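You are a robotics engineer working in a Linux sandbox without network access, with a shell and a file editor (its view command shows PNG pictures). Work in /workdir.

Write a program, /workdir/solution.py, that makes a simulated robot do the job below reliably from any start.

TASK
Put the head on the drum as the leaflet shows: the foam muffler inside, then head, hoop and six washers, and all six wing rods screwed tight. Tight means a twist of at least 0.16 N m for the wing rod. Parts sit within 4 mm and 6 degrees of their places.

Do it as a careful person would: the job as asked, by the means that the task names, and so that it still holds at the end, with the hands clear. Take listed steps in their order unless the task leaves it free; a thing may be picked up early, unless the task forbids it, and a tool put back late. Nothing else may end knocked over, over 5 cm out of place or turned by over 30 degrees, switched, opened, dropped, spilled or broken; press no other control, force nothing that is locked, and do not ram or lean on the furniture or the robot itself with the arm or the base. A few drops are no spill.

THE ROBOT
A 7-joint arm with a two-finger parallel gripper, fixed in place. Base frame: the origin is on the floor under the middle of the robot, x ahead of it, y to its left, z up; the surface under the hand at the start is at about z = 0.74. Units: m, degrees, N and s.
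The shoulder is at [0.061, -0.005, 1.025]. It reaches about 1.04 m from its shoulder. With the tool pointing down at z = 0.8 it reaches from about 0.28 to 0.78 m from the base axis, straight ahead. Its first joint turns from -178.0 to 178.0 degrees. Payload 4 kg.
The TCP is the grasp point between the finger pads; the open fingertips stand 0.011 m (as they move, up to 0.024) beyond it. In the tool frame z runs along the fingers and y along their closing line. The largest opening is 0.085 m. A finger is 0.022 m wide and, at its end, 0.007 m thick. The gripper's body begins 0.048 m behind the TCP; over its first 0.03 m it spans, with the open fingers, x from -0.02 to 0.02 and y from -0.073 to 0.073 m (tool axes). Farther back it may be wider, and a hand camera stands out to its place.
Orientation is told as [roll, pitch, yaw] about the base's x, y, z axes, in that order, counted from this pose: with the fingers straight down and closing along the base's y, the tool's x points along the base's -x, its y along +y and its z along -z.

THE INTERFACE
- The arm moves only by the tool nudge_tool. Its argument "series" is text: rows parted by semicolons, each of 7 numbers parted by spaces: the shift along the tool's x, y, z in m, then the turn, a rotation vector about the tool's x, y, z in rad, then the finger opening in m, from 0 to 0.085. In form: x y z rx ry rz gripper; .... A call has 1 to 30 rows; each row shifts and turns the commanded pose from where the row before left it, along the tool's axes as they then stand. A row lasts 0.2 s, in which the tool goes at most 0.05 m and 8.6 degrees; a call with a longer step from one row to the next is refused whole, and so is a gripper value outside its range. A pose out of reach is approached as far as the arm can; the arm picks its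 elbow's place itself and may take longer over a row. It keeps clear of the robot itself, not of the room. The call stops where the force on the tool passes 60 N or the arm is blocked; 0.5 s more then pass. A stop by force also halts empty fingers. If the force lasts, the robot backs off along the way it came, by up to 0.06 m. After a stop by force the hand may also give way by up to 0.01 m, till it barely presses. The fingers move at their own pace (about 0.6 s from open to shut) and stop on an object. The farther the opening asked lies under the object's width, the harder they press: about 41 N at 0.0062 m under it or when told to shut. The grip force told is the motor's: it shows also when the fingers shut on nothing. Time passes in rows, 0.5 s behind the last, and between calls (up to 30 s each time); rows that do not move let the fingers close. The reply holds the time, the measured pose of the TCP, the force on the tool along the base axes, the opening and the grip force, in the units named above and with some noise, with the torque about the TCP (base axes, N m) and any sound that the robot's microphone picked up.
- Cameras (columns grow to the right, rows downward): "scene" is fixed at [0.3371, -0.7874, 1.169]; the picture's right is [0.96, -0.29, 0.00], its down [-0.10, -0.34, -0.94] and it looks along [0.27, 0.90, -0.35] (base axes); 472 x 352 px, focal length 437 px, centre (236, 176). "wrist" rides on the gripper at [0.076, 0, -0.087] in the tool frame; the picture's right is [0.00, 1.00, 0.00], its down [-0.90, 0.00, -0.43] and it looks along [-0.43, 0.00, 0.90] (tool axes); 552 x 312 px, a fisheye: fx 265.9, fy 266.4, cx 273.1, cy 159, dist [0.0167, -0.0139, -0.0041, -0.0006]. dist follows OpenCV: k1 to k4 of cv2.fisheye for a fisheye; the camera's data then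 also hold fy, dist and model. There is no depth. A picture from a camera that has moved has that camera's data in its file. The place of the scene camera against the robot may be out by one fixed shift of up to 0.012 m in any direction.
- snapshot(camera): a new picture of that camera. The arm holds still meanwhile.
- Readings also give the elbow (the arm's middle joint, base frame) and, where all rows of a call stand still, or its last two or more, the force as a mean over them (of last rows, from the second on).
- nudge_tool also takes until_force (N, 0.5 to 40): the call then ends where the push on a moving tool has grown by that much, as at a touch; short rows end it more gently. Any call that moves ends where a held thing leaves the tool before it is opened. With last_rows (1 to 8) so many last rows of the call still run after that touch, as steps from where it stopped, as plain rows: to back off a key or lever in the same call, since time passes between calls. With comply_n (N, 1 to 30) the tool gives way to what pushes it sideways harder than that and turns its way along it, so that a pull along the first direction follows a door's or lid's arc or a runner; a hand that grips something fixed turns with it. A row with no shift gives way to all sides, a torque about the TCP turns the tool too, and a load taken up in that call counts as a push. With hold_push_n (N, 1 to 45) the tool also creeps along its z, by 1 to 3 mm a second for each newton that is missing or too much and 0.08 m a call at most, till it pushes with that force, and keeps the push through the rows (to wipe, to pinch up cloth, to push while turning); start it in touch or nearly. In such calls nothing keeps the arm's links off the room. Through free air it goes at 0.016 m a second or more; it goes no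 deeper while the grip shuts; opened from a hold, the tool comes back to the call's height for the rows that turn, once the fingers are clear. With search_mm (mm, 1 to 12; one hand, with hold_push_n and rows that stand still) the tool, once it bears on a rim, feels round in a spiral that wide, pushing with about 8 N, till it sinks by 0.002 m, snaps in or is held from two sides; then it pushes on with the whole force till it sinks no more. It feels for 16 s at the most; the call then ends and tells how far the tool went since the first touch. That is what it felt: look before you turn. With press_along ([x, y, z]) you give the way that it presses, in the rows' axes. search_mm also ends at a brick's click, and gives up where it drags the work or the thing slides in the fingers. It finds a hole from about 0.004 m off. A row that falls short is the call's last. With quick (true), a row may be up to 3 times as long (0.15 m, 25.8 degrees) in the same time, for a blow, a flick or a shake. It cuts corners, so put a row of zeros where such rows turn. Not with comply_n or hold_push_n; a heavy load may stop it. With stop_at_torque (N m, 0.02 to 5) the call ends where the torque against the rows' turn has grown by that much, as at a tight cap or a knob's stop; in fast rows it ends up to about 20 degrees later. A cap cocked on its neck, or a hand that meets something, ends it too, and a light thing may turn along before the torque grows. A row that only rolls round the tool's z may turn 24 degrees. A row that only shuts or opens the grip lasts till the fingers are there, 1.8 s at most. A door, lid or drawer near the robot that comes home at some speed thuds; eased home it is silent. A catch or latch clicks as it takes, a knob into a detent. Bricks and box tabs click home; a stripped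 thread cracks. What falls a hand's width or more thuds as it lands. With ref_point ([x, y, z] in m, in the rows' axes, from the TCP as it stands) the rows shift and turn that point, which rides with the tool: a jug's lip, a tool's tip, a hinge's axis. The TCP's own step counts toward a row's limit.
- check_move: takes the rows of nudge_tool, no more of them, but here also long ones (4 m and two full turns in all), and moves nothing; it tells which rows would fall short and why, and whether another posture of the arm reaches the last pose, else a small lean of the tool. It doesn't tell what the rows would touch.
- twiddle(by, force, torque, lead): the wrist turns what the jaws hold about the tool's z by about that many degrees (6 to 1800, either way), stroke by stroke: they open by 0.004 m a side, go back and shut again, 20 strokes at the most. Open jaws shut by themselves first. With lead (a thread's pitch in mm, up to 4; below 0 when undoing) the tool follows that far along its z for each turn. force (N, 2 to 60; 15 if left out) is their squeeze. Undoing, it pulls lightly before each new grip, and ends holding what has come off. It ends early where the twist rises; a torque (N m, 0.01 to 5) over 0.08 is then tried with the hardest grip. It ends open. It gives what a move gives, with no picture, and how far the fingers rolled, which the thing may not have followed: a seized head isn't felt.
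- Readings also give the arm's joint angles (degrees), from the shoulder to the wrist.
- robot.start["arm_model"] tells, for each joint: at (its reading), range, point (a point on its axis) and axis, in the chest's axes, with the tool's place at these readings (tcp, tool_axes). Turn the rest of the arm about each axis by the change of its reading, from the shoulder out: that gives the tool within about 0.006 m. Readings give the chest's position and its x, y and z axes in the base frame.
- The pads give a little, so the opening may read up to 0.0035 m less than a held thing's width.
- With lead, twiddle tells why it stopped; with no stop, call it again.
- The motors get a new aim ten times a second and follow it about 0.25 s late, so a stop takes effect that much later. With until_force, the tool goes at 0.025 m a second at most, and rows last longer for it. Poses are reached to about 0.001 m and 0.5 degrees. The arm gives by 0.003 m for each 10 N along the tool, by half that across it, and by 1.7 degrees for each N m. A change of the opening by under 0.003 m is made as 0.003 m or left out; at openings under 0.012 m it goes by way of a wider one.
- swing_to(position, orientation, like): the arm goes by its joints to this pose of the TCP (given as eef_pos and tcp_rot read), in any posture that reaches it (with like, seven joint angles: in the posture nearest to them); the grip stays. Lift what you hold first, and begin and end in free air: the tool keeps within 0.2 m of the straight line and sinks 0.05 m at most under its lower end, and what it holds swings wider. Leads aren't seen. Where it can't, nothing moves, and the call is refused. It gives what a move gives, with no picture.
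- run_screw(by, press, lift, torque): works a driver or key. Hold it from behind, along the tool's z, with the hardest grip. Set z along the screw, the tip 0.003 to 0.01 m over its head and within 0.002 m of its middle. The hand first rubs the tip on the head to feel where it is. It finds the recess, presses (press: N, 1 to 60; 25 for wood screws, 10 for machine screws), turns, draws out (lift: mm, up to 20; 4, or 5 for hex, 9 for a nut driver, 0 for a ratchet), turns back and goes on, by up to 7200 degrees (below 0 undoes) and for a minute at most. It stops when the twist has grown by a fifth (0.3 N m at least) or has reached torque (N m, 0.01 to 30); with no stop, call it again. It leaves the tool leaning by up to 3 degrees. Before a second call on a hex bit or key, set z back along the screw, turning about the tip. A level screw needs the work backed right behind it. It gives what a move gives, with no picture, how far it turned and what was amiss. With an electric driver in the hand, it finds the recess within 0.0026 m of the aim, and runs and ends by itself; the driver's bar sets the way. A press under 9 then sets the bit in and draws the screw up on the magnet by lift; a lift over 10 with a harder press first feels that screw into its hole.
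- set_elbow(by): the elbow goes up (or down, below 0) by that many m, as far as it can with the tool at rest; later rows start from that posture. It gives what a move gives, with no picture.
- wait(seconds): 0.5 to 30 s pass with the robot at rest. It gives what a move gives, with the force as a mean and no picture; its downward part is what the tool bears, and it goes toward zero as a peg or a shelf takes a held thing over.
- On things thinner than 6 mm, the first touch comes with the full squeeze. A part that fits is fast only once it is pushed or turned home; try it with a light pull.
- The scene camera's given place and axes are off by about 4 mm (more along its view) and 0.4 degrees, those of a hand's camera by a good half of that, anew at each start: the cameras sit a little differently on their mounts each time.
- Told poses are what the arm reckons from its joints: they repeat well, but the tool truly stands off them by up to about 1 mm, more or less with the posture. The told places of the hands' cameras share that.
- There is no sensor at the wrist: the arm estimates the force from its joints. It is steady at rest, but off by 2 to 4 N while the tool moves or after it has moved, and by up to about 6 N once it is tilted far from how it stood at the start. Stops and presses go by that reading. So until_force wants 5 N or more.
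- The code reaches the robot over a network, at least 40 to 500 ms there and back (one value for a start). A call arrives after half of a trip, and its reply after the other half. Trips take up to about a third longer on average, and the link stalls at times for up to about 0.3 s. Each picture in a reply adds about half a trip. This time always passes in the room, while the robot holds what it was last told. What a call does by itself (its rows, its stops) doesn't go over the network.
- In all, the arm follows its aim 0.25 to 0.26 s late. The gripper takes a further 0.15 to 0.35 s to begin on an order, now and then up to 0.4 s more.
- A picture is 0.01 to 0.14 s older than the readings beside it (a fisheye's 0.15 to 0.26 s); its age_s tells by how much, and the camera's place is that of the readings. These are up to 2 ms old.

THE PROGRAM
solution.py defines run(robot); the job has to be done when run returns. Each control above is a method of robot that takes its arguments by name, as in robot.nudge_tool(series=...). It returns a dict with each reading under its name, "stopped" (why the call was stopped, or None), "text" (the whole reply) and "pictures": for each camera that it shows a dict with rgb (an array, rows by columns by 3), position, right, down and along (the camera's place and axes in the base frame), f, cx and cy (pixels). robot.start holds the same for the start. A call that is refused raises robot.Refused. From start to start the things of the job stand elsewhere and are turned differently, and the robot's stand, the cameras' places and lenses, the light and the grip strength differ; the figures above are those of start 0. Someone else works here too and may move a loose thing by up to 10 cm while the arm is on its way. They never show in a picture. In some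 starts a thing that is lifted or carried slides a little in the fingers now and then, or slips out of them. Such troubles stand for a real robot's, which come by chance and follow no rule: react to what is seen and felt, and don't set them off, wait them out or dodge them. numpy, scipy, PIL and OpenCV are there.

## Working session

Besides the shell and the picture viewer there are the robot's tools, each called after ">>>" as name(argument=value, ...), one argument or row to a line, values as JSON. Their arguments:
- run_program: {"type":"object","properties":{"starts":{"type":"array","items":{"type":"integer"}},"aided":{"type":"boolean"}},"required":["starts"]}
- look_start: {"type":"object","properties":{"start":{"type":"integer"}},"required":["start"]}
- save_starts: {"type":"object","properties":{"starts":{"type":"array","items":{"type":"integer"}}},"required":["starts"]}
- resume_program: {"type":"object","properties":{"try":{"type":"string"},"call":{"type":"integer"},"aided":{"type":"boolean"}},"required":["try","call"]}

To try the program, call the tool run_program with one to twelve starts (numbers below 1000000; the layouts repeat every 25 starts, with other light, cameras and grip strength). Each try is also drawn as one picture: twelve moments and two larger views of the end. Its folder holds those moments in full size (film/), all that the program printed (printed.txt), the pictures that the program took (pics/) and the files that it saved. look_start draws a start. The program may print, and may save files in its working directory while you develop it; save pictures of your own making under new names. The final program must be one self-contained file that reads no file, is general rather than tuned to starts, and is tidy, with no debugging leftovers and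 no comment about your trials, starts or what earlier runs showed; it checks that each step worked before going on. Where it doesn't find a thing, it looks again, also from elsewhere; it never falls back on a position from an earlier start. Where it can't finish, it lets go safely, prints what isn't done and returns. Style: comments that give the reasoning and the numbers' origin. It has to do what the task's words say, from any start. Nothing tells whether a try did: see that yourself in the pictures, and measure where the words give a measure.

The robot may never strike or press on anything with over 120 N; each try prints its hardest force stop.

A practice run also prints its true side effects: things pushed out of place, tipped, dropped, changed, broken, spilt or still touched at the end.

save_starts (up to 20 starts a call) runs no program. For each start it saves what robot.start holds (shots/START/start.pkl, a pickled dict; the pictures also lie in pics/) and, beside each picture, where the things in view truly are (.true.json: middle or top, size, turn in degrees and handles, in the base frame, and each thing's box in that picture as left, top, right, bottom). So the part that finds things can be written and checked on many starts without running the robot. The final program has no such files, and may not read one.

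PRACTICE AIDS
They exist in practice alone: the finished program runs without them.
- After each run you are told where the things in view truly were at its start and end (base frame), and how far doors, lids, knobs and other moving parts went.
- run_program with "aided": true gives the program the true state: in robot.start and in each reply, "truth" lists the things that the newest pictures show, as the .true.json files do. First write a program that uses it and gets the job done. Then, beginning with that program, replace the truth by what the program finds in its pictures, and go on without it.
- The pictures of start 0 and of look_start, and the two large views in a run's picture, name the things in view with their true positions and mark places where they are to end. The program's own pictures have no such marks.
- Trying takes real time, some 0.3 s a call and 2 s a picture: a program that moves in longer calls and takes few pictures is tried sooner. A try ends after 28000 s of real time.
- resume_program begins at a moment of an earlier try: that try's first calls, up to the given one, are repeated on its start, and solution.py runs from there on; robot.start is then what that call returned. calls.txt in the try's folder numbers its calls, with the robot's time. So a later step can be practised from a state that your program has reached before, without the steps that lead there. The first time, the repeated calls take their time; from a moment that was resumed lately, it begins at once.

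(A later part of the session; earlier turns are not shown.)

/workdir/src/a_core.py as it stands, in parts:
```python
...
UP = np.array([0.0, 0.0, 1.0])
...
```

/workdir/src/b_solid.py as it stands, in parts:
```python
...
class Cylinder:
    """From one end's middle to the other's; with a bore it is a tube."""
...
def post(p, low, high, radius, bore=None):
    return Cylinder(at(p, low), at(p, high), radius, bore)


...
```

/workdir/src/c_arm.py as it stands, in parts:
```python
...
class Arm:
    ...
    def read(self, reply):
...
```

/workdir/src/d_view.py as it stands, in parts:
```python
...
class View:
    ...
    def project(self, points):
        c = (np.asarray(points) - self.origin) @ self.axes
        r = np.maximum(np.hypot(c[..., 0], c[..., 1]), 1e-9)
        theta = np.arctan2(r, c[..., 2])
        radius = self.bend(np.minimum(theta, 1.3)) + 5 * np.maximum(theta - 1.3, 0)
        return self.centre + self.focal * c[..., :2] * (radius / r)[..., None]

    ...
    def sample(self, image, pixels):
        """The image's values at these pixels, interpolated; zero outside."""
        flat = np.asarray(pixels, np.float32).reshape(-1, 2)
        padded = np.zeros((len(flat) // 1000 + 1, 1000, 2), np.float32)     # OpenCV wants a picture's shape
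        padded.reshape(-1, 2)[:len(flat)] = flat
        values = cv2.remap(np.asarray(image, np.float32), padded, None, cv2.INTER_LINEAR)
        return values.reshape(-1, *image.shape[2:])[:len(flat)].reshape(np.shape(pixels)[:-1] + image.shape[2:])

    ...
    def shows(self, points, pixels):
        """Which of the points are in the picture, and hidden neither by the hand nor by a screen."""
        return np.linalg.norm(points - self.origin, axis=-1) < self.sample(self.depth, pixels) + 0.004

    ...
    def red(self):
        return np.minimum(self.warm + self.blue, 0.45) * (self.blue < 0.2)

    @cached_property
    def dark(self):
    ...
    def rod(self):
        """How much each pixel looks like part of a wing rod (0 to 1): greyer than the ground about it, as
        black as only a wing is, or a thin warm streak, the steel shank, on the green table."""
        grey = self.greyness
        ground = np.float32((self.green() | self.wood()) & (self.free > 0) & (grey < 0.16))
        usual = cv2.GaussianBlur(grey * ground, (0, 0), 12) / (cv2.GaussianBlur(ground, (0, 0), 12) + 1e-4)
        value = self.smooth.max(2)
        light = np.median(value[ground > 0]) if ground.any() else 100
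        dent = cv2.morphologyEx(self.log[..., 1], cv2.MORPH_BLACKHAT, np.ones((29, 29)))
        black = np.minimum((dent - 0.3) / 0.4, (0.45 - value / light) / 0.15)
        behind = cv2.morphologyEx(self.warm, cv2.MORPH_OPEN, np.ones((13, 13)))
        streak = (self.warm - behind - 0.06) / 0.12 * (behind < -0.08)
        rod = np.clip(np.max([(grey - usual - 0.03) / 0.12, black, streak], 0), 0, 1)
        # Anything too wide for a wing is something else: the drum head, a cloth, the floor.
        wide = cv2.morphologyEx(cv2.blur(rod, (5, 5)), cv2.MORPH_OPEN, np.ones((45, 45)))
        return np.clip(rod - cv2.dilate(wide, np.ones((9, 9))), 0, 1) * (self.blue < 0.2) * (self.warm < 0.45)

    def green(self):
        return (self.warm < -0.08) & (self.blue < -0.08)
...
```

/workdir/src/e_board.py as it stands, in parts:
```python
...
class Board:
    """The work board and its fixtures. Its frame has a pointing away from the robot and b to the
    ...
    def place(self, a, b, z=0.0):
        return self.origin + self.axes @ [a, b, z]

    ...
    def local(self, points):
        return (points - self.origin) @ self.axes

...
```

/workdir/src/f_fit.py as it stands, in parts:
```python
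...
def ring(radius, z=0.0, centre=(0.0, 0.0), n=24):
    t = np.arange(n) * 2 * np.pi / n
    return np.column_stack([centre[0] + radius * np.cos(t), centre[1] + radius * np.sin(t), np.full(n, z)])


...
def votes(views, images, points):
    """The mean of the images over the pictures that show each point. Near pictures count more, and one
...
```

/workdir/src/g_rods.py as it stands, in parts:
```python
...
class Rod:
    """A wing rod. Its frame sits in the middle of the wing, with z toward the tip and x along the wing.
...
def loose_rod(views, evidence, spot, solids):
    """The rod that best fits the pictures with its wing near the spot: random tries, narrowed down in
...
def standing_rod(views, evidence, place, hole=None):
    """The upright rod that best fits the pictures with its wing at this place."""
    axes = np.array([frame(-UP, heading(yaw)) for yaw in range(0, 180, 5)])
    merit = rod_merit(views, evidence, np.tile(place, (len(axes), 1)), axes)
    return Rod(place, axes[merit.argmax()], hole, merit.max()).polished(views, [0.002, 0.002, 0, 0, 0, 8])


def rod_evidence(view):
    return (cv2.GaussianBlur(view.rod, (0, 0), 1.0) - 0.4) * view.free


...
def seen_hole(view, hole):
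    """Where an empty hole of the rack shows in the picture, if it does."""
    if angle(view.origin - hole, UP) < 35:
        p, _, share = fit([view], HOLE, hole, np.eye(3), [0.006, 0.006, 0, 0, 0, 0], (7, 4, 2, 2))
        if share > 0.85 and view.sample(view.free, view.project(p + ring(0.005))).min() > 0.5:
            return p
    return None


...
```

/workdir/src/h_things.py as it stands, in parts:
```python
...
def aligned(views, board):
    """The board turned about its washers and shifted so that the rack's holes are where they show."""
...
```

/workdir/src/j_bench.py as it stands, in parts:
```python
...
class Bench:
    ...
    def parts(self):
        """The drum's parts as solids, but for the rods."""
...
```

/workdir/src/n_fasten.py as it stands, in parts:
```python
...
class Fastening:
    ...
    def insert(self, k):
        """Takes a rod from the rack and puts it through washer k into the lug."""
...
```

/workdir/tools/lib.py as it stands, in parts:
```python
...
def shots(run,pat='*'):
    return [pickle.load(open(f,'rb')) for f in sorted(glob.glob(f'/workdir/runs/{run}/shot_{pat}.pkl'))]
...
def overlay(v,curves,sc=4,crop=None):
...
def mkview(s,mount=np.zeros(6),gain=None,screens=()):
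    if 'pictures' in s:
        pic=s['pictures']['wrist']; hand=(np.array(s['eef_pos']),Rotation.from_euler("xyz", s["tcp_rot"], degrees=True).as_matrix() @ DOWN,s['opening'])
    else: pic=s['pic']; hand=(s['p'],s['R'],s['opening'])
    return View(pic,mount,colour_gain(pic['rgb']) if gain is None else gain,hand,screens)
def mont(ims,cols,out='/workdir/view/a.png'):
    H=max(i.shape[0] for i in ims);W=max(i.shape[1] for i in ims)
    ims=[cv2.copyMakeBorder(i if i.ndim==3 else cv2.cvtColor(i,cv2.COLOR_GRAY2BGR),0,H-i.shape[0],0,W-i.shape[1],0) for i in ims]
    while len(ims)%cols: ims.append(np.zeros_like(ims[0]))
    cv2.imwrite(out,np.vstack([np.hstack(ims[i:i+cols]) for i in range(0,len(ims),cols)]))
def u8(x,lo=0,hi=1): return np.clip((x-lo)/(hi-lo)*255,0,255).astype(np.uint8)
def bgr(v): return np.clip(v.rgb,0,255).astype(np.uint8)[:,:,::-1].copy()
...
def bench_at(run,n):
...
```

```bash
cd /workdir; awk '/===== rod 3/,/===== rod 5/' runs/023_start105/log.txt | grep -v SWING | sed -E 's/ +/ /g' | cut -c1-190 | head -50; grep -n "" runs/023_start105/calls.txt | sed -n '1,3p'; python3 - <<'E'
import re
L=open('/workdir/runs/023_start105/calls.txt').read().splitlines()
print(len(L))
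for l in L:
    m=re.search(r'(\d+\.\d+) ?s',l)
    if m and 2445<float(m[1])<2470: print(l[:150])
E
```

```text
===== rod 3 t 2407.3 cpu 230
 ear 3 shot 324 share 0.72 true-model [ 0.4 -0. ] red 1 washer-ear [array([0.1, 0.2])] ('true', array([-0.1, 0.3, 3. ]), 0)
next rod shot 325 t 2416.0 cpu 230
 rod [-141 217 790] hole 1 tilt 0 m 121 s 0.94 err [ 0.8 -0.1 -0.5] tilt 0 yaw -0
PLAN w 0.007 lean 0 theta 0 cam 0.0 way [0. 0. 1.] inner [0. 0. 0.019] hole 3 heading 0 cpu 235
 down floor 0.0175 off [ 0.0006 -0.0003 -0.0001] | p [0.1664 0.6356 0.8339] err [ 0.6 -0.3 -0.1] F [0.9 2.3 1.7] op 0.0148 0.1 q [ 75 58 -14 54 13 69 4] t 2426.5 
 shut | p [0.1661 0.6357 0.834 ] err [ 0.3 -0.2 0. ] F [0.3 2.5 1.7] op 0.0067 43.5 q [ 75 58 -14 54 13 69 4] t 2427.7 
 lifted | p [0.1658 0.6357 0.8893] err [-0. -0.2 0.3] F [0.7 1.2 2. ] op 0.0067 43.4 q [ 75 55 -15 50 12 77 5] t 2429.5 
 hover share 0.89 tip moved [-0.6 -0.1 -0. ]
 in hand shot 326 true-model [-0.8 0. 0.9] tilt 2/0
 rod down [-1.1 -0.5 -0.5] | p [0.2771 0.3924 0.8855] err [0. 0. 0.] F [ 0. 2.7 -1.9] op 0.0067 43.5 q [ 55 30 -9 99 5 52 -11] t 2438.4 STOP stopped in row 14: the force on the tool changed 
 stroke 0 turned 90 off [ 0. -1.2 0.6] | p [0.2782 0.3917 0.8858] err [ 0. -1.2 0.8] F [ 0.1 -4.4 1.4] op 0.0067 43.4 q [ 99 40 61 102 -40 63 -59] t 2444.9 
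 stroke 4 turned 180 off [-1.3 0. -0.1] | p [0.2769 0.3929 0.8831] err [-1.3 0. -0.1] F [ 0.8 -3.6 1.8] op 0.0067 43.7 q [ 99 41 62 102 -40 63 -59] t 2487.1 
 stroke 8 turned 180 off [-1.6 0.1 -0.6] | p [0.2766 0.393 0.8806] err [-1.6 0.1 -0.6] F [-1.2 -4.1 2.9] op 0.0067 43.5 q [ 99 41 62 102 -41 62 -59] t 2526.8 
 stroke 12 turned 104 off [-3.8 2.3 -0.9] | p [0.2744 0.3952 0.8785] err [0. 0. 0.] F [0. 4.7 2.8] op 0.0078 44.2 q [ 64 30 5 100 -4 50 -17] t 2563.0 STOP stopped in row 6: the torque grew b
 twist 0.57 -0.21
===== rod 0 t 2568.6 cpu 235
 ear 0 shot 327 share 0.41 true-model [ 4.2 -2.2] red 1 washer-ear [array([ 3.9, -1.7])] ('true', array([ 3.4, -1.9, 3. ]), 0)
 round 0.61 [0.3537 0.4886 0.828 ] 49.87 tilt 0.0
 located hoop shot 329 [-0.1124 -0.02 0.828 ] true-model [ 0.3 -0.6 0. ] tilt 0/0.0 yaw 0.1 | free 0.67 [0.2 0.3 1.6] tilt 0.6
 ear 0 shot 330 share 0.74 true-model [-0.3 -1. ] red 1 washer-ear [array([-0.6, -0.5])] ('true', array([-1. , -0.7, 3. ]), 0)
next rod shot 331 t 2589.2 cpu 236
 rod [-141 311 790] hole 3 tilt 0 m 116 s 0.85 err [ 0.6 0.2 -0.5] tilt 0 yaw 1
PLAN w 0.007 lean 15 theta 15 cam -0.3 way [0. 0. 1.] inner [-0.0001 -0. 0.0189] hole 0 heading 68 cpu 240
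 down floor 0.0149 off [ 0.0006 -0.0001 0.0001] | p [0.1024 0.6979 0.8334] err [ 0.6 -0.1 0.1] F [-0.2 1.8 3.1] op 0.0148 0.0 q [ 76 57 -16 59 6 53 32] t 2600.6 
 shut | p [0.1022 0.6977 0.8331] err [ 0.4 -0.3 -0.2] F [-0.1 1.6 3.2] op 0.0067 43.3 q [ 76 57 -16 59 6 53 32] t 2601.8 
 lifted | p [0.1024 0.6987 0.8892] err [0.6 0.7 0.9] F [-1.4 1.1 0.9] op 0.0067 43.6 q [ 76 54 -16 54 5 60 32] t 2603.6 
 hover share 0.00 tip moved [0. 0. 0.]
 in hand shot 332 true-model [-0.1 0.8 0.1] tilt 1/0
 rod down [-0.2 -0.5 -0.6] | p [0.4294 0.5762 0.8847] err [0. 0. 0.] F [ 1.2 -1. 2.3] op 0.007 43.9 q [54 49 -4 64 0 53 12] t 2613.2 STOP stopped in row 14: the force on the tool changed by 
 stroke 0 turned 105 off [ 0.1 -0.1 -0.1] | p [0.4315 0.5811 0.8851] err [ 0.1 -0.1 0.1] F [0.8 2.1 2.4] op 0.0067 43.4 q [ 66 65 40 32 -35 89 -84] t 2624.9 
 stroke 4 turned 180 off [ 0.1 -0.1 -0.6] | p [0.4315 0.5811 0.8826] err [ 0.1 -0.1 -0.6] F [0.3 2.9 0.7] op 0.0067 43.2 q [ 66 65 39 32 -35 89 -83] t 2668.1 
 stroke 8 turned 180 off [ 0.4 -0.1 -0.6] | p [0.4318 0.5811 0.8806] err [ 0.4 -0.1 -0.6] F [ 0.3 -1.5 1. ] op 0.0067 43.9 q [ 66 65 39 32 -35 89 -84] t 2713.6 
 stroke 12 turned 77 off [0.3 0.5 0.1] | p [0.4317 0.5817 0.8796] err [0. 0. 0.] F [0.3 1.9 2.7] op 0.0078 44.1 q [ 60 63 14 32 -12 86 13] t 2754.7 STOP stopped in row 5: the torque grew by 
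 twist 0.64 -0.38
===== rod 2 t 2760.3 cpu 241
 ear 2 shot 333 share 0.76 true-model [ 0.8 -0.7] red 1 washer-ear [array([ 0.7, -0.4])] ('true', array([ 1. , -0.7, 3. ]), 0)
next rod shot 334 t 2772.2 cpu 241
 rod [-143 358 790] hole 4 tilt 0 m 121 s 0.80 err [ 0.4 -0.1 -0.5] tilt 0 yaw 0
PLAN w 0.007 lean 15 theta 15 cam -0.3 way [0. 0. 1.] inner [-0.0001 -0. 0.0189] hole 2 heading 65 cpu 246
 down floor 0.0149 off [0.0003 0.0008 0.0002] | p [0.068 0.7315 0.8335] err [0.3 0.8 0.2] F [2.4 2. 0.5] op 0.0152 0.1 q [84 60 -4 49 -5 58 34] t 2782.8 
 shut | p [0.0679 0.7315 0.8335] err [0.2 0.8 0.2] F [2.4 2. 0.7] op 0.007 44.2 q [84 60 -4 49 -5 58 34] t 2783.9 
 lifted | p [0.068 0.7313 0.8892] err [0.3 0.6 0.9] F [0.1 0.5 0.8] op 0.007 43.4 q [85 57 -3 44 -6 65 33] t 2785.8 
 hover share 0.00 tip moved [0. 0. 0.]
 in hand shot 335 true-model [-0.6 -0.8 0.2] tilt 1/0
 rod down [-0.3 0.7 -0.2] | p [0.2324 0.5067 0.8851] err [0. 0. 0.] F [2. 2. 1.3] op 0.007 43.0 q [ 79 31 10 100 -7 35 -1] t 2795.1 STOP stopped in row 14: the force on the tool changed by a
 stroke 0 turned 90 off [-0.6 0. -0. ] | p [0.2341 0.5103 0.8852] err [-0.6 0. 0.2] F [-0.4 2. 1.6] op 0.0067 43.2 q [106 58 76 82 -56 83 -55] t 2806.4 
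 stroke 4 turned 180 off [-1.2 0.9 -0.7] | p [0.2335 0.5112 0.8825] err [-1.2 0.9 -0.7] F [-1.3 3.1 0.6] op 0.0067 44.3 q [106 58 76 82 -57 82 -55] t 2845.1 
 stroke 8 turned 180 off [-1.4 0.5 0.5] | p [0.2333 0.5108 0.8817] err [-1.4 0.5 0.5] F [-2. -0.1 2.2] op 0.0067 43.3 q [106 58 76 82 -57 82 -55] t 2886.1 
 stroke 12 turned 92 off [-0.9 0.8 0. ] | p [0.2338 0.5111 0.8795] err [0. 0. 0.] F [3.7 3.9 1. ] op 0.0078 43.9 q [78 40 12 81 -9 60 -1] t 2925.4 STOP stopped in row 6: the torque grew by t
1:1 2.2 s nudge_tool
2:2 12.6 s swing_to
3:3 14.0 s nudge_tool
6005
1664 2447.3 s nudge_tool
1665 2450.2 s nudge_tool
1666 2451.0 s nudge_tool
1667 2452.7 s nudge_tool
1668 2455.4 s nudge_tool
1669 2457.7 s nudge_tool
1670 2460.5 s nudge_tool
1671 2461.3 s nudge_tool
1672 2463.3 s nudge_tool
1673 2466.2 s nudge_tool
1674 2468.0 s nudge_tool
```

```bash
cd /workdir; sed -n 1,40p exp/dev.py; cat runs/023_start100/printed.txt | head -20; sed -E 's/ +/ /g' runs/023_start100/log.txt | awk '/===== head/,0' | grep -v "SWING\|round" | cut -c1-170 | head -24
```

```text
import pickle
np.set_printoptions(precision=4, suppress=True, linewidth=160)
def LOG(*x):
    with open('log.txt','a') as f: print(*x,file=f)
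def fix(robot,s=0):
    if 'arm_model' not in robot.start:
        robot.start['arm_model']=pickle.load(open('/workdir/shots/%d/start.pkl'%s,'rb'))['arm_model']
def st(a,tag=''):
    LOG(tag,'p',a.p,'err',((a.p-a.aim_p)*1000).round(1),'rot %.2f'%turn_between(a.R,a.aim_R),'F',a.force,'T',a.reply.get('ft_torque'),'op',a.opening,a.reply['grasp_force'],'q',a.q.round(),'t',a.reply['clock'], ('STOP '+a.stopped[:90]) if a.stopped else '', a.reply.get('sound',''))
NS=[0]
def snap(a,name='w',cam='wrist',show=()):
    rep=a.robot.snapshot(camera=cam); pic=rep['pictures'][cam]; NS[0]+=1
    pickle.dump(dict(pic=pic,p=a.p,R=a.R,q=a.q,truth=rep.get('truth'),opening=a.opening),open('shot_%03d_%s.pkl'%(NS[0],name),'wb'))
    cv2.imwrite('shot_%03d_%s.png'%(NS[0],name),pic['rgb'][:,:,::-1])
    for t in rep.get('truth',[]):
        if any(n in t['name'] for n in show): LOG('   T',t['name'],t['centre'],t.get('yaw'),t.get('tilt'),t.get('foot_top_z'))
    return rep
def variant(tag):
    import os
    for k in range(100):
        try:
            os.close(os.open('/workdir/runs/var_%s_%d'%(tag,k),os.O_CREAT|os.O_EXCL)); return k
        except FileExistsError: pass
def head_pose(c,z,az,phi,roll,t=0.004,w=0.018):
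    R=tool(az,90-phi,roll); A=at(c,z)-0.107*heading(az)
    n=np.sin(np.radians(phi))*heading(az)+np.cos(np.radians(phi))*UP
    return A+n*w/2+R[:,2]*(t-tip_reach(w)),R
D0=np.array([0.743,0.065,0]); E0=np.array([0.73,0.36,0]); H0=np.array([0.733,-0.23,0])
def solids0(D=D0):
    I=np.eye(3)
    return [Box([.708,.065,.747],I,[.165,.435,.007]),Box([.566,.3525,.773],I,[.015,.1375,.019]),Box([.566,.3525,.807],I,[.016,.1375,.015]),Box([.566,-.2275,.766],I,[.015,.1275,.013]),
            post(D,.754,.89,.135),post(E0,.754,.80,.107),post(H0,.754,.784,.133),Box([1.0,.065,.87],I,[.07,.2,.13])]
def tr(a,name,near=None,cam='wrist',show=True):
    rep=snap(a,cam=cam); ts=[t for t in rep['truth'] if name in t['name']]
    if not ts:
        rep=snap(a,cam='scene'); ts=[t for t in rep['truth'] if name in t['name']]
    t=ts[0] if near is None else min(ts,key=lambda t:np.linalg.norm(np.array(t['centre'])-near))
    LOG('   T',t['name'],t['centre'],t.get('yaw'),t.get('tilt'),t.get('foot_top_z'))
    return t
===== head t 138.6 cpu 14
 located head shot 24 [0.0222 0.2948 0.8 ] true-model [-0.2 -1.9 0.5] tilt 0/0.0 yaw -0.0 | free 0.93 [-0. -0.1 -0.1] tilt 0.2
PLAN head az 56 dip 30 to 330
 down floor 0.0232 off [0.0008 0.0005 0.0001] | p [0.6668 0.2671 0.8021] err [0.8 0.5 0.1] F [-1.8 -1.8 0.8] op 0.0363 0.0 q [ -4 59 -15 103 63 -39 78] t 161.2 
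 shut | p [0.6673 0.2676 0.8041] err [1.3 1. 2.1] F [ 0.5 -0.3 4.5] op 0.0199 28.5 q [ -5 59 -15 103 62 -40 78] t 162.4 
MISHAP the fingers missed a thing t 165.2
 located head shot 32 [0.0227 0.2964 0.8 ] true-model [-0.7 -2.5 0.5] tilt 0/0.0 yaw -0.1 | free 0.80 [ 0.4 -0. -1.5] tilt 3.2
PLAN head az 56 dip 30 to 330
 down floor 0.0232 off [-0.0001 0.0011 0.0002] | p [0.6665 0.2692 0.8022] err [-0.1 1.1 0.2] F [-1.8 -2.4 0.9] op 0.0355 0.1 q [ 6 57 0 103 62 -49 70] t 218.6 
 shut | p [0.6671 0.2695 0.8039] err [0.5 1.4 1.9] F [-0.4 -0.2 4. ] op 0.0203 28.9 q [ 6 57 0 103 62 -50 70] t 219.9 
MISHAP the fingers missed a thing t 222.7
 located head shot 40 [0.0231 0.2969 0.8 ] true-model [-0.1 -2.1 0.5] tilt 0/0.0 yaw -0.2 | free 0.81 [ 0.4 -0.1 -1.5] tilt 3.2
PLAN head az 56 dip 30 to 330
 down floor 0.0232 off [ 0.0005 0.0008 -0.0003] | p [0.6676 0.2694 0.8017] err [ 0.5 0.8 -0.3] F [ 0.6 -1. 0.6] op 0.0355 0.0 q [ 6 57 0 103 62 -49 69] t 275.3 
 shut | p [0.6681 0.2697 0.8039] err [1. 1.1 1.9] F [-1. -1.2 3.5] op 0.0199 28.7 q [ 6 57 0 103 62 -50 70] t 276.5 
MISHAP the fingers missed a thing t 279.2
 located head shot 48 [0.0238 0.2982 0.8 ] true-model [-0.8 -2.4 0.5] tilt 0/0.0 yaw 1.0 | free 0.81 [ 0.4 -0.1 -1.4] tilt 3.1
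PLAN head az 56 dip 30 to 330
 down floor 0.0232 off [ 0.0002 0.0001 -0.0005] | p [0.6678 0.2702 0.8015] err [ 0.2 0.1 -0.5] F [-0.9 -1.6 2.1] op 0.0363 0.1 q [ 6 57 0 103 62 -49 70] t 332.7 
 shut | p [0.6684 0.2709 0.804 ] err [0.8 0.8 2. ] F [-0.4 -1.1 4. ] op 0.0199 28.6 q [ 5 57 0 103 62 -49 70] t 333.9 
MISHAP the fingers missed a thing t 337.0
 located head shot 56 [0.0238 0.2997 0.8 ] true-model [-0.7 -1.9 0.5] tilt 0/0.0 yaw 0.9 | free 0.79 [ 0.4 -0.2 -1. ] tilt 3.7
PLAN head az 56 dip 30 to 330
 down floor 0.0227 off [-0.0005 0.0003 -0.0006] | p [0.6672 0.2717 0.8014] err [-0.5 0.3 -0.6] F [-0.3 -2.4 1.3] op 0.0359 0.0 q [ 7 57 1 103 62 -50 69] t 387.5 
```

```bash
cd /workdir; awk '/===== rack/,/===== draw/' runs/023_start121/log.txt | grep -v "SWING\|REJ\|down floor\| shut \| lifted \|rows gave" | sed -E 's/ +/ /g; s/\| p .* t / t /' | cut -c1-130 | head -90
```

```text
===== rack t 270.7 cpu 25
study shot 40 t 284.1 cpu 28
 rod [-193 257 750] hole None tilt 72 m 423 s 0.55 err [-0.5 -0.7 -0.2] tilt 75 yaw 0
 rod [-196 321 746] hole None tilt 76 m 421 s 0.56 err [-0.5 0.4 -1.2] tilt 81 yaw 3
PLAN w 0.032 lean 4 theta 75 cam 1.0 way [0. 0. 1.] inner [-0.0075 -0. 0.0207] hole 1 heading -30 cpu 30
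 hover share 0.48 tip moved [0.0004 0.0032 0.0004] hole 0.67 moved [ 0. -0. 0.0003] miss [-0.0001 -0.0034 0. ]
 in hand shot 41 true-model [0.7 0.2 0.4] tilt 3/0
 probe 0 0 depth 0.0154  t 321.1 
study shot 44 t 338.4 cpu 32
 rod [-196 321 747] hole None tilt 80 m 413 s 0.58 err [-1. 0.3 0.2] tilt 81 yaw 2
PLAN w 0.0045 lean 5 theta 75 cam -1.0 way [0. 0. 1.] inner [0.0382 0. 0.0112] hole None heading 106 cpu 33
study shot 47 t 376.9 cpu 34
 rod [-168 441 748] hole None tilt 95 m 432 s 0.53 err [-0.7 -0. 0.5] tilt 96 yaw -1
PLAN w 0.0045 lean 41 theta 60 cam 0.9 way [0. 0. 1.] inner [-0.0402 0. 0.0027] hole None heading -25 cpu 35
study shot 50 t 413.7 cpu 37
 rod [-27 157 761] hole None tilt 99 m 369 s 0.67 err [-0.9 -0.9 -0.4] tilt 96 yaw -1
 rod [-18 90 763] hole None tilt 82 m 169 s 0.46 err [ 8.2 -67.9 2.3] tilt 96 yaw -22
PLAN w 0.0045 lean 6 theta 105 cam -1.0 way [0. 0. 1.] inner [0.0382 0. 0.0286] hole None heading -86 cpu 39
study shot 53 t 456.8 cpu 40
 rod [-234 125 747] hole None tilt 96 m 433 s 0.68 err [-0.4 -0.4 -0.3] tilt 96 yaw -0
 rod [-244 183 747] hole None tilt 95 m 386 s 0.68 err [ 1.6 0.2 -0.3] tilt 96 yaw -0
PLAN w 0.032 lean 21 theta 75 cam 1.0 way [0. 0. 1.] inner [-0.0055 0. 0.0217] hole 4 heading -15 cpu 41
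 hover share 0.79 tip moved [-0.0013 -0.0012 0.0005] hole 0.56 moved [ 0. -0. 0.0001] miss [0.0016 0.0008 0. ]
 in hand shot 54 true-model [-0.2 -0.2 0.6] tilt 1/0
 probe 0 0 depth 0.0164  t 487.1 
study shot 57 t 509.0 cpu 42
study shot 60 t 522.2 cpu 43
 rod [-245 183 747] hole None tilt 96 m 434 s 0.61 err [ 0.2 -0.4 0.3] tilt 96 yaw -0
 rod [-276 284 746] hole None tilt 94 m 359 s 0.63 err [-0.1 0. -0.7] tilt 96 yaw -0
PLAN w 0.032 lean 21 theta 75 cam 1.0 way [0. 0. 1.] inner [-0.0055 0. 0.0217] hole 0 heading 90 cpu 44
 hover share 0.45 tip moved [ 0.0029 0.0009 -0.0001] hole 0.67 moved [-0. 0.0001 0.0007] miss [-0.0025 -0.0009 0. ]
 in hand shot 61 true-model [ 0.8 -0.1 -1.2] tilt 3/0
 probe 0 0 depth 0.0163  t 552.1 
study shot 64 t 576.6 cpu 45
 rod [-276 284 748] hole None tilt 98 m 435 s 0.62 err [-0.3 0. 0.8] tilt 96 yaw 0
PLAN w 0.032 lean 53 theta 45 cam 0.7 way [0. 0. 1.] inner [-0.0076 -0. 0.0209] hole 2 heading 120 cpu 46
MISHAP the arm would not swing: it found no way there; nothing moved t 604.0
aligned 7
survey shot 74 t 670.9 cpu 53
 rod [-142 217 789] hole 1 tilt 0 m 76 s 0.81 err [-0.6 -0.1 -0.5] tilt 0 yaw -0
 rod [-142 359 789] hole 4 tilt 0 m 73 s 0.82 err [-0.5 -0.7 -0.5] tilt 0 yaw -1
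 rod [-277 287 746] hole None tilt 96 m 398 s 0.63 err [-0.1 0.7 -0.6] tilt 96 yaw 1
 rod [-184 -124 753] hole None tilt 70 m 265 s 0.60 err [-0.7 -0.4 0.7] tilt 72 yaw -2
aligned 7
survey shot 98 t 784.9 cpu 69
 rod [-143 169 790] hole 0 tilt 0 m 81 s 0.85 err [-0.3 0.1 -0.5] tilt 0 yaw -0
 rod [-142 217 790] hole 1 tilt 0 m 92 s 0.79 err [-0.4 0. -0.5] tilt 0 yaw -0
 rod [-142 358 790] hole 4 tilt 0 m 80 s 0.77 err [-0.5 -1. -0.5] tilt 0 yaw -0
 rod [-276 287 747] hole None tilt 97 m 400 s 0.58 err [0.1 0.4 0.2] tilt 96 yaw 1
 rod [-184 -124 752] hole None tilt 74 m 364 s 0.74 err [-1.3 0.1 0. ] tilt 72 yaw -0
study shot 101 t 833.5 cpu 70
 rod [-276 286 746] hole None tilt 96 m 433 s 0.62 err [ 0.4 -0.4 -0.6] tilt 96 yaw -1
PLAN w 0.032 lean 36 theta 60 cam 0.9 way [0. 0. 1.] inner [-0.0076 -0. 0.0218] hole 2 heading 120 cpu 72
 hover share 0.56 tip moved [0.0004 0.0008 0.0004] hole 1.00 moved [-0.0001 0.0003 0.0008] miss [-0.0004 -0.0014 0. ]
 in hand shot 102 true-model [-0.3 0.3 -0.3] tilt 2/0
 probe 0 0 depth 0.0160  t 867.4 
study shot 105 t 891.8 cpu 73
 rod [-184 -124 755] hole None tilt 61 m 379 s 0.48 err [-1.7 -0.5 2.5] tilt 72 yaw -4
PLAN w 0.032 lean 32 theta 30 cam 0.5 way [0. 0. 1.] inner [ 0.0003 -0. 0.019 ] hole 3 heading -45 cpu 75
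MISHAP the move was stopped: stopped in row 2: the held thing left the tool; the commanded pose is now the measured one t 919.0
aligned 4
survey shot 115 t 968.0 cpu 79
 rod [-143 170 790] hole 0 tilt 0 m 82 s 0.84 err [-0.4 0.2 -0.5] tilt 0 yaw -1
 rod [-142 217 790] hole 1 tilt 0 m 84 s 0.82 err [-0.6 -0. -0.5] tilt 0 yaw 0
 rod [-142 264 790] hole 2 tilt 0 m 90 s 0.84 err [-0.9 0. -0.5] tilt 0 yaw 0
 rod [-142 311 790] hole 3 tilt 0 m 120 s 0.79 err [-0.7 -0.1 -0.5] tilt 0 yaw -1
 rod [-142 359 790] hole 4 tilt 0 m 95 s 0.86 err [-0.5 -0.6 -0.5] tilt 0 yaw -2
aligned 4
survey shot 139 t 1072.7 cpu 96
 rod [-142 169 790] hole 0 tilt 0 m 86 s 0.77 err [-0.2 0.2 -0.5] tilt 0 yaw 0
 rod [-142 217 790] hole 1 tilt 0 m 104 s 0.72 err [-0.6 0. -0.5] tilt 0 yaw -1
 rod [-142 263 790] hole 2 tilt 0 m 82 s 0.80 err [-0.9 0.2 -0.5] tilt 0 yaw 1
 rod [-142 359 790] hole 4 tilt 0 m 85 s 0.77 err [-0.4 -0.6 -0.5] tilt 0 yaw -2
aligned 5
survey shot 149 t 1134.3 cpu 100
 rod [-142 169 789] hole 0 tilt 0 m 91 s 0.74 err [-0.5 0.2 -0.5] tilt 0 yaw -1
 rod [-142 217 789] hole 1 tilt 0 m 85 s 0.82 err [-0.7 -0.2 -0.5] tilt 0 yaw -0
 rod [-142 311 789] hole 3 tilt 0 m 126 s 0.83 err [-1. 0. -0.5] tilt 0 yaw -1
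 rod [-142 359 789] hole 4 tilt 0 m 98 s 0.77 err [-0.6 -0.3 -0.5] tilt 0 yaw -2
aligned 5
survey shot 173 t 1242.8 cpu 116
 rod [-142 169 789] hole 0 tilt 0 m 68 s 0.82 err [-0.4 -0.2 -0.5] tilt 0 yaw -1
 rod [-141 217 789] hole 1 tilt 0 m 106 s 0.77 err [-0.5 -0.1 -0.5] tilt 0 yaw -0
 rod [-142 263 789] hole 2 tilt 0 m 43 s 0.85 err [-0.8 -0.1 -0.5] tilt 0 yaw -0
 rod [-141 358 789] hole 4 tilt 0 m 85 s 0.71 err [-0.4 -0.8 -0.5] tilt 0 yaw -0
aligned 4
survey shot 183 t 1300.4 cpu 121
 rod [-142 169 790] hole 0 tilt 0 m 54 s 0.80 err [-0.6 -0.1 -0.5] tilt 0 yaw -1
 rod [-141 217 790] hole 1 tilt 0 m 101 s 0.79 err [-0.6 -0.1 -0.5] tilt 0 yaw -0
 rod [-142 311 790] hole 3 tilt 0 m 120 s 0.82 err [-0.7 -0.1 -0.5] tilt 0 yaw -0
```

```bash
cd /workdir; cat > /tmp/r.py <<'E'
import sys; sys.path.insert(0,'/workdir/tools')
from lib import *
import lib
lib.LOG=lambda *a:0
ims=[]
for run,n,K in (('023_start121',74,10),('023_start121',139,24),('023_start121',149,10),('023_start121',183,10)):
    S=[shots(run,'%03d'%i)[0] for i in range(n-K+1,n+1)]; b,_=bench_at(run,n)
    scr=list(b.board.solids)+[post(b.shell[0], Board.TOP, 0.829, 0.1015)]
    vs=[mkview(x,x['mount'],x['gain'],scr) for x in S]; b.board=aligned(vs,b.board); ev=[rod_evidence(v) for v in vs]
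    for k in range(6):
        hole=b.board.rack_holes[k]; place=hole+UP*Rod.COLLAR
        near=[i for i, view in enumerate(vs) if all(view.shows(p, view.project(p)) for p in place + ring(0.008, n=4))]
        near=sorted(near, key=lambda i: np.linalg.norm(vs[i].origin - place))[:4]
        sh=[seen_hole(vs[i],hole) for i in near]
        rod=standing_rod([vs[i] for i in near],[ev[i] for i in near],place,k)
        t=[1 for x in S for t in x['truth'] if 'rod' in t['name'] and np.linalg.norm(t['centre']-hole)<.006]
        print(n,k,'true',bool(t),[None if s is None else ((s-hole)*1000).round(1)[:2].tolist() for s in sh],round(rod.merit),round(rod.share,2))
        if t:
          for i,s in zip(near,sh):
            if s is not None:
                c=vs[i].project(hole); ims.append(overlay(vs[i],[s+ring(.0028)],5,(c[0],c[1],60,60)))
mont(ims,4)
E
python3 /tmp/r.py
```

```text
74 0 true True [None, [2.9, 0.4], None, None] 90 0.83
74 1 true True [None, None, None, None] 76 0.81
74 2 true False [[0.3, -0.2], [-0.2, 0.2], [-0.1, -0.3], None] -96 0.05
74 3 true True [None, None, [-1.3, 0.3], None] 125 0.75
74 4 true True [None, None, None, None] 73 0.82
74 5 true False [[-0.1, 0.0], [0.4, 0.1], [-0.2, -0.3], None] -157 0.07
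139 0 true True [None, None, None, None] 86 0.77
139 1 true True [None, None, None, None] 104 0.72
139 2 true True [None, None, None, None] 89 0.8
139 3 true True [None, [-0.2, 0.3], None, None] 83 0.83
139 4 true True [None, None, None, None] 85 0.77
139 5 true False [[0.3, -0.0], [0.1, 0.1], [-0.3, -0.4], None] -133 0.06
149 0 true True [None, None, None, None] 91 0.74
149 1 true True [None, None, None, None] 85 0.82
149 2 true True [None, [-1.9, -0.9], None, None] 92 0.8
149 3 true True [None, None, None, None] 126 0.83
149 4 true True [None, None, None] 98 0.77
149 5 true False [[-0.0, 0.0], [0.6, 0.2], [0.1, -0.2], None] -158 0.05
183 0 true True [None, None, None, None] 54 0.8
183 1 true True [None, None, None, None] 101 0.79
183 2 true True [[0.4, -0.7], [-1.6, -0.8], None, None] 53 0.86
183 3 true True [None, None, None, None] 120 0.82
183 4 true True [None, None, None, None] 78 0.76
183 5 true False [[-0.0, 0.1], [0.3, 0.2], [-0.1, -0.1]] -139 0.03
```

View /workdir/view/a.png

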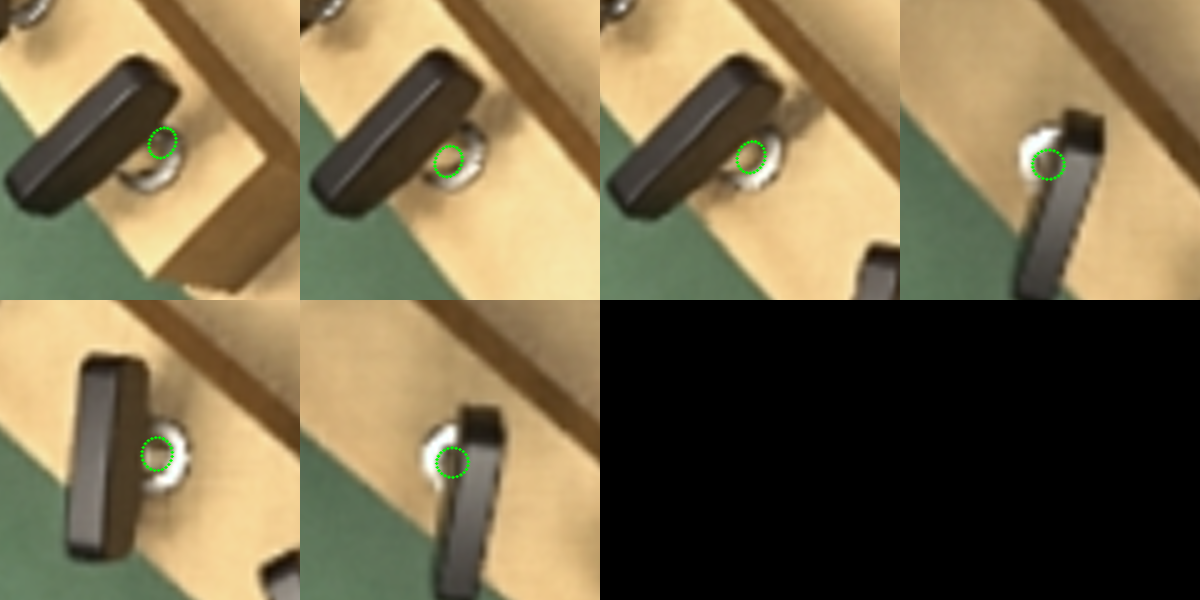

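```bash
cd /workdir; python3 - <<'E'
import re
def sub(f,a,b):
    s=open(f).read(); assert s.count(a)==1,(f,a,s.count(a)); open(f,'w').write(s.replace(a,b))
sub('src/g_rods.py','''        if share > 0.85 and view.sample(view.free, view.project(p + ring(0.005))).min() > 0.5:
            return p''','''        around = view.project(p + ring(0.0055))        # bare wood, or it is a rod's neck in its collar
        if share > 0.85 and view.sample(view.free, around).min() > 0.5 and view.sample(view.rod, around).mean() < 0.25:
            return p''')
sub('src/d_view.py','''        rod = np.clip(np.max([(grey - usual - 0.03) / 0.12, black, streak], 0), 0, 1)
''','''        rod = np.maximum((grey - usual - 0.03) / 0.12, streak) * (self.warm < 0.45)     # no washer or cloth
        rod = np.clip(np.maximum(rod, black), 0, 1)
''')
sub('src/d_view.py',''' * (self.blue < 0.2) * (self.warm < 0.45)

    def green''',''' * (self.blue < 0.2)

    def green''')
E
OMP_NUM_THREADS=1 python3 tools/rodbench.py survey 1 '021_*' '023_*' | cut -c1-250; OMP_NUM_THREADS=1 python3 tools/rodbench.py study 1 '021_*' '023_*' | cut -c1-250
```

```text
('021_start100', 12)   FP [([-45, -211, 767], 130, 0.45)]
('021_start102', 12)   FP [([-47, -212, 768], 256, 0.42)]
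('021_start102', 95) MISS [([-141, 219, 790], 0)] FP [([15, 113, 781], 152, 0.56)]
('021_start105', 12)   FP [([-47, -218, 765], 251, 0.5)]
('021_start106', 12)   FP [([-42, -218, 761], 208, 0.46), ([13, -98, 773], 223, 0.46)]
('021_start115', 12)   FP [([-9, -191, 766], 212, 0.5)]
('021_start115', 67) MISS [([-142, 358, 790], 0), ([-142, 405, 833], 4), ([-141, 405, 790], 0)]  
('021_start121', 12) MISS [([-182, -124, 752], 72)] FP [([-51, -205, 779], 197, 0.52)]
('021_start121', 64)   FP [([-5, -200, 760], 285, 0.42)]
('023_start102', 13)   FP [([-4, -190, 768], 192, 0.55)]
('023_start102', 121)   FP [([-8, -190, 768], 187, 0.49)]
('023_start102', 178)   FP [([-8, -188, 770], 182, 0.5)]
('023_start106', 13)   FP [([-12, -193, 767], 250, 0.49)]
('023_start114', 13)   FP [([-12, -193, 766], 247, 0.59)]
('023_start121', 13) MISS [([-183, -124, 752], 72)]  
('023_start121', 74) MISS [([-143, 169, 790], 0)]  
('023_start121', 115) MISS [([-86, 222, 764], 75)]  
('023_start121', 149) MISS [([-85, 222, 764], 75)]  
('023_start121', 183) MISS [([-85, 222, 764], 75)] FP [([-13, -194, 766], 163, 0.51)]
29 cases miss 10 fp 15 loose 88 err med/90 [[1.4, 2.3], [2.6, 4.2]] share 5%% 0.51 cpu 6.2
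('021_start100', 32) MISS [([-248, 403, 750], 75)]  
('021_start102', 15)   FP [([-167, 362, 774], 144, 0.43)]
('021_start105', 23) MISS [([-129, 440, 757], 60)]  
('021_start105', 36)   FP [([-185, 357, 741], 279, 0.74)]
('021_start115', 34)   FP [([-109, 296, 793], 197, 0.43)]
('023_start102', 85)   FP [([-152, 157, 802], 128, 0.43)]
93 cases miss 2 fp 4 loose 121 err med/90 [[1.2, 1.6], [3.1, 7.2]] share 5%% 0.44 cpu 1.7
```

```bash
cd /workdir; cat > /tmp/r.py <<'E'
import sys; sys.path.insert(0,'/workdir/tools')
from lib import *
import lib
lib.LOG=lambda *a:0
ims=[]
for run,n,K,loc in (('023_start121',115,10,(-.086,.222,.764)),('023_start121',13,10,(-.183,-.124,.752)),('021_start100',32,3,(-.248,.403,.75)),('021_start105',23,3,(-.129,.44,.757))):
    S=[shots(run,'%03d'%i)[0] for i in range(n-K+1,n+1)]; b,_=bench_at(run,n)
    scr=list(b.board.solids)+[post(b.shell[0], Board.TOP, 0.829, 0.1015),Cylinder(b.head[0] - 0.013 * b.head[1][:, 2], b.head[0], 0.107)]
    vs=[mkview(x,x['mount'],x['gain'],scr) for x in S]; P=b.board.place(*loc)
    near=sorted([v for v in vs if v.shows(P,v.project(P))],key=lambda v:np.linalg.norm(v.origin-P))[:3]
    for v in (near*3)[:3]:
        c=v.project(P); x=int(np.clip(c[0]-50,0,452)); y=int(np.clip(c[1]-50,0,212))
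        ims+=[cv2.resize(i[y:y+100,x:x+100],None,fx=2.5,fy=2.5) for i in (bgr(v),u8(v.rod*v.free))]
    ev=[rod_evidence(v) for v in vs]
    g=P+np.mgrid[-.04:.04:.004,-.04:.04:.004,-.005:.016:.005].reshape(3,-1).T
    sc=votes(vs,[cv2.GaussianBlur(i,(0,0),3.5) for i in ev],g); spot=g[sc.argmax()]
    near=sorted([k for k,v in enumerate(vs) if v.shows(spot,v.project(spot))],key=lambda k:np.linalg.norm(vs[k].origin-spot))[:4]
    r=loose_rod([vs[k] for k in near],[ev[k] for k in near],spot,b.board.solids+b.parts())
    print(run,n,'blob',sc.max().round(3),b.board.local(spot),len(near),'fit',b.board.local(r.p+r.axis*.0255),round(r.merit),round(r.share,2))
mont(ims,6)
E
python3 /tmp/r.py
```

```text
023_start121 115 blob 0.042 [-0.098  0.246  0.759] 4 fit [-0.0861  0.2216  0.7639] 28 0.66
023_start121 13 blob 0.213 [-0.175 -0.124  0.757] 4 fit [-0.1972 -0.1206  0.7478] 124 0.26
021_start100 32 blob 0.521 [-0.2121  0.3709  0.75  ] 3 fit [-0.2214  0.3942  0.7487] 433 0.63
021_start105 23 blob 0.459 [-0.1092  0.4372  0.772 ] 3 fit [-0.1287  0.4422  0.7553] 249 0.34
```

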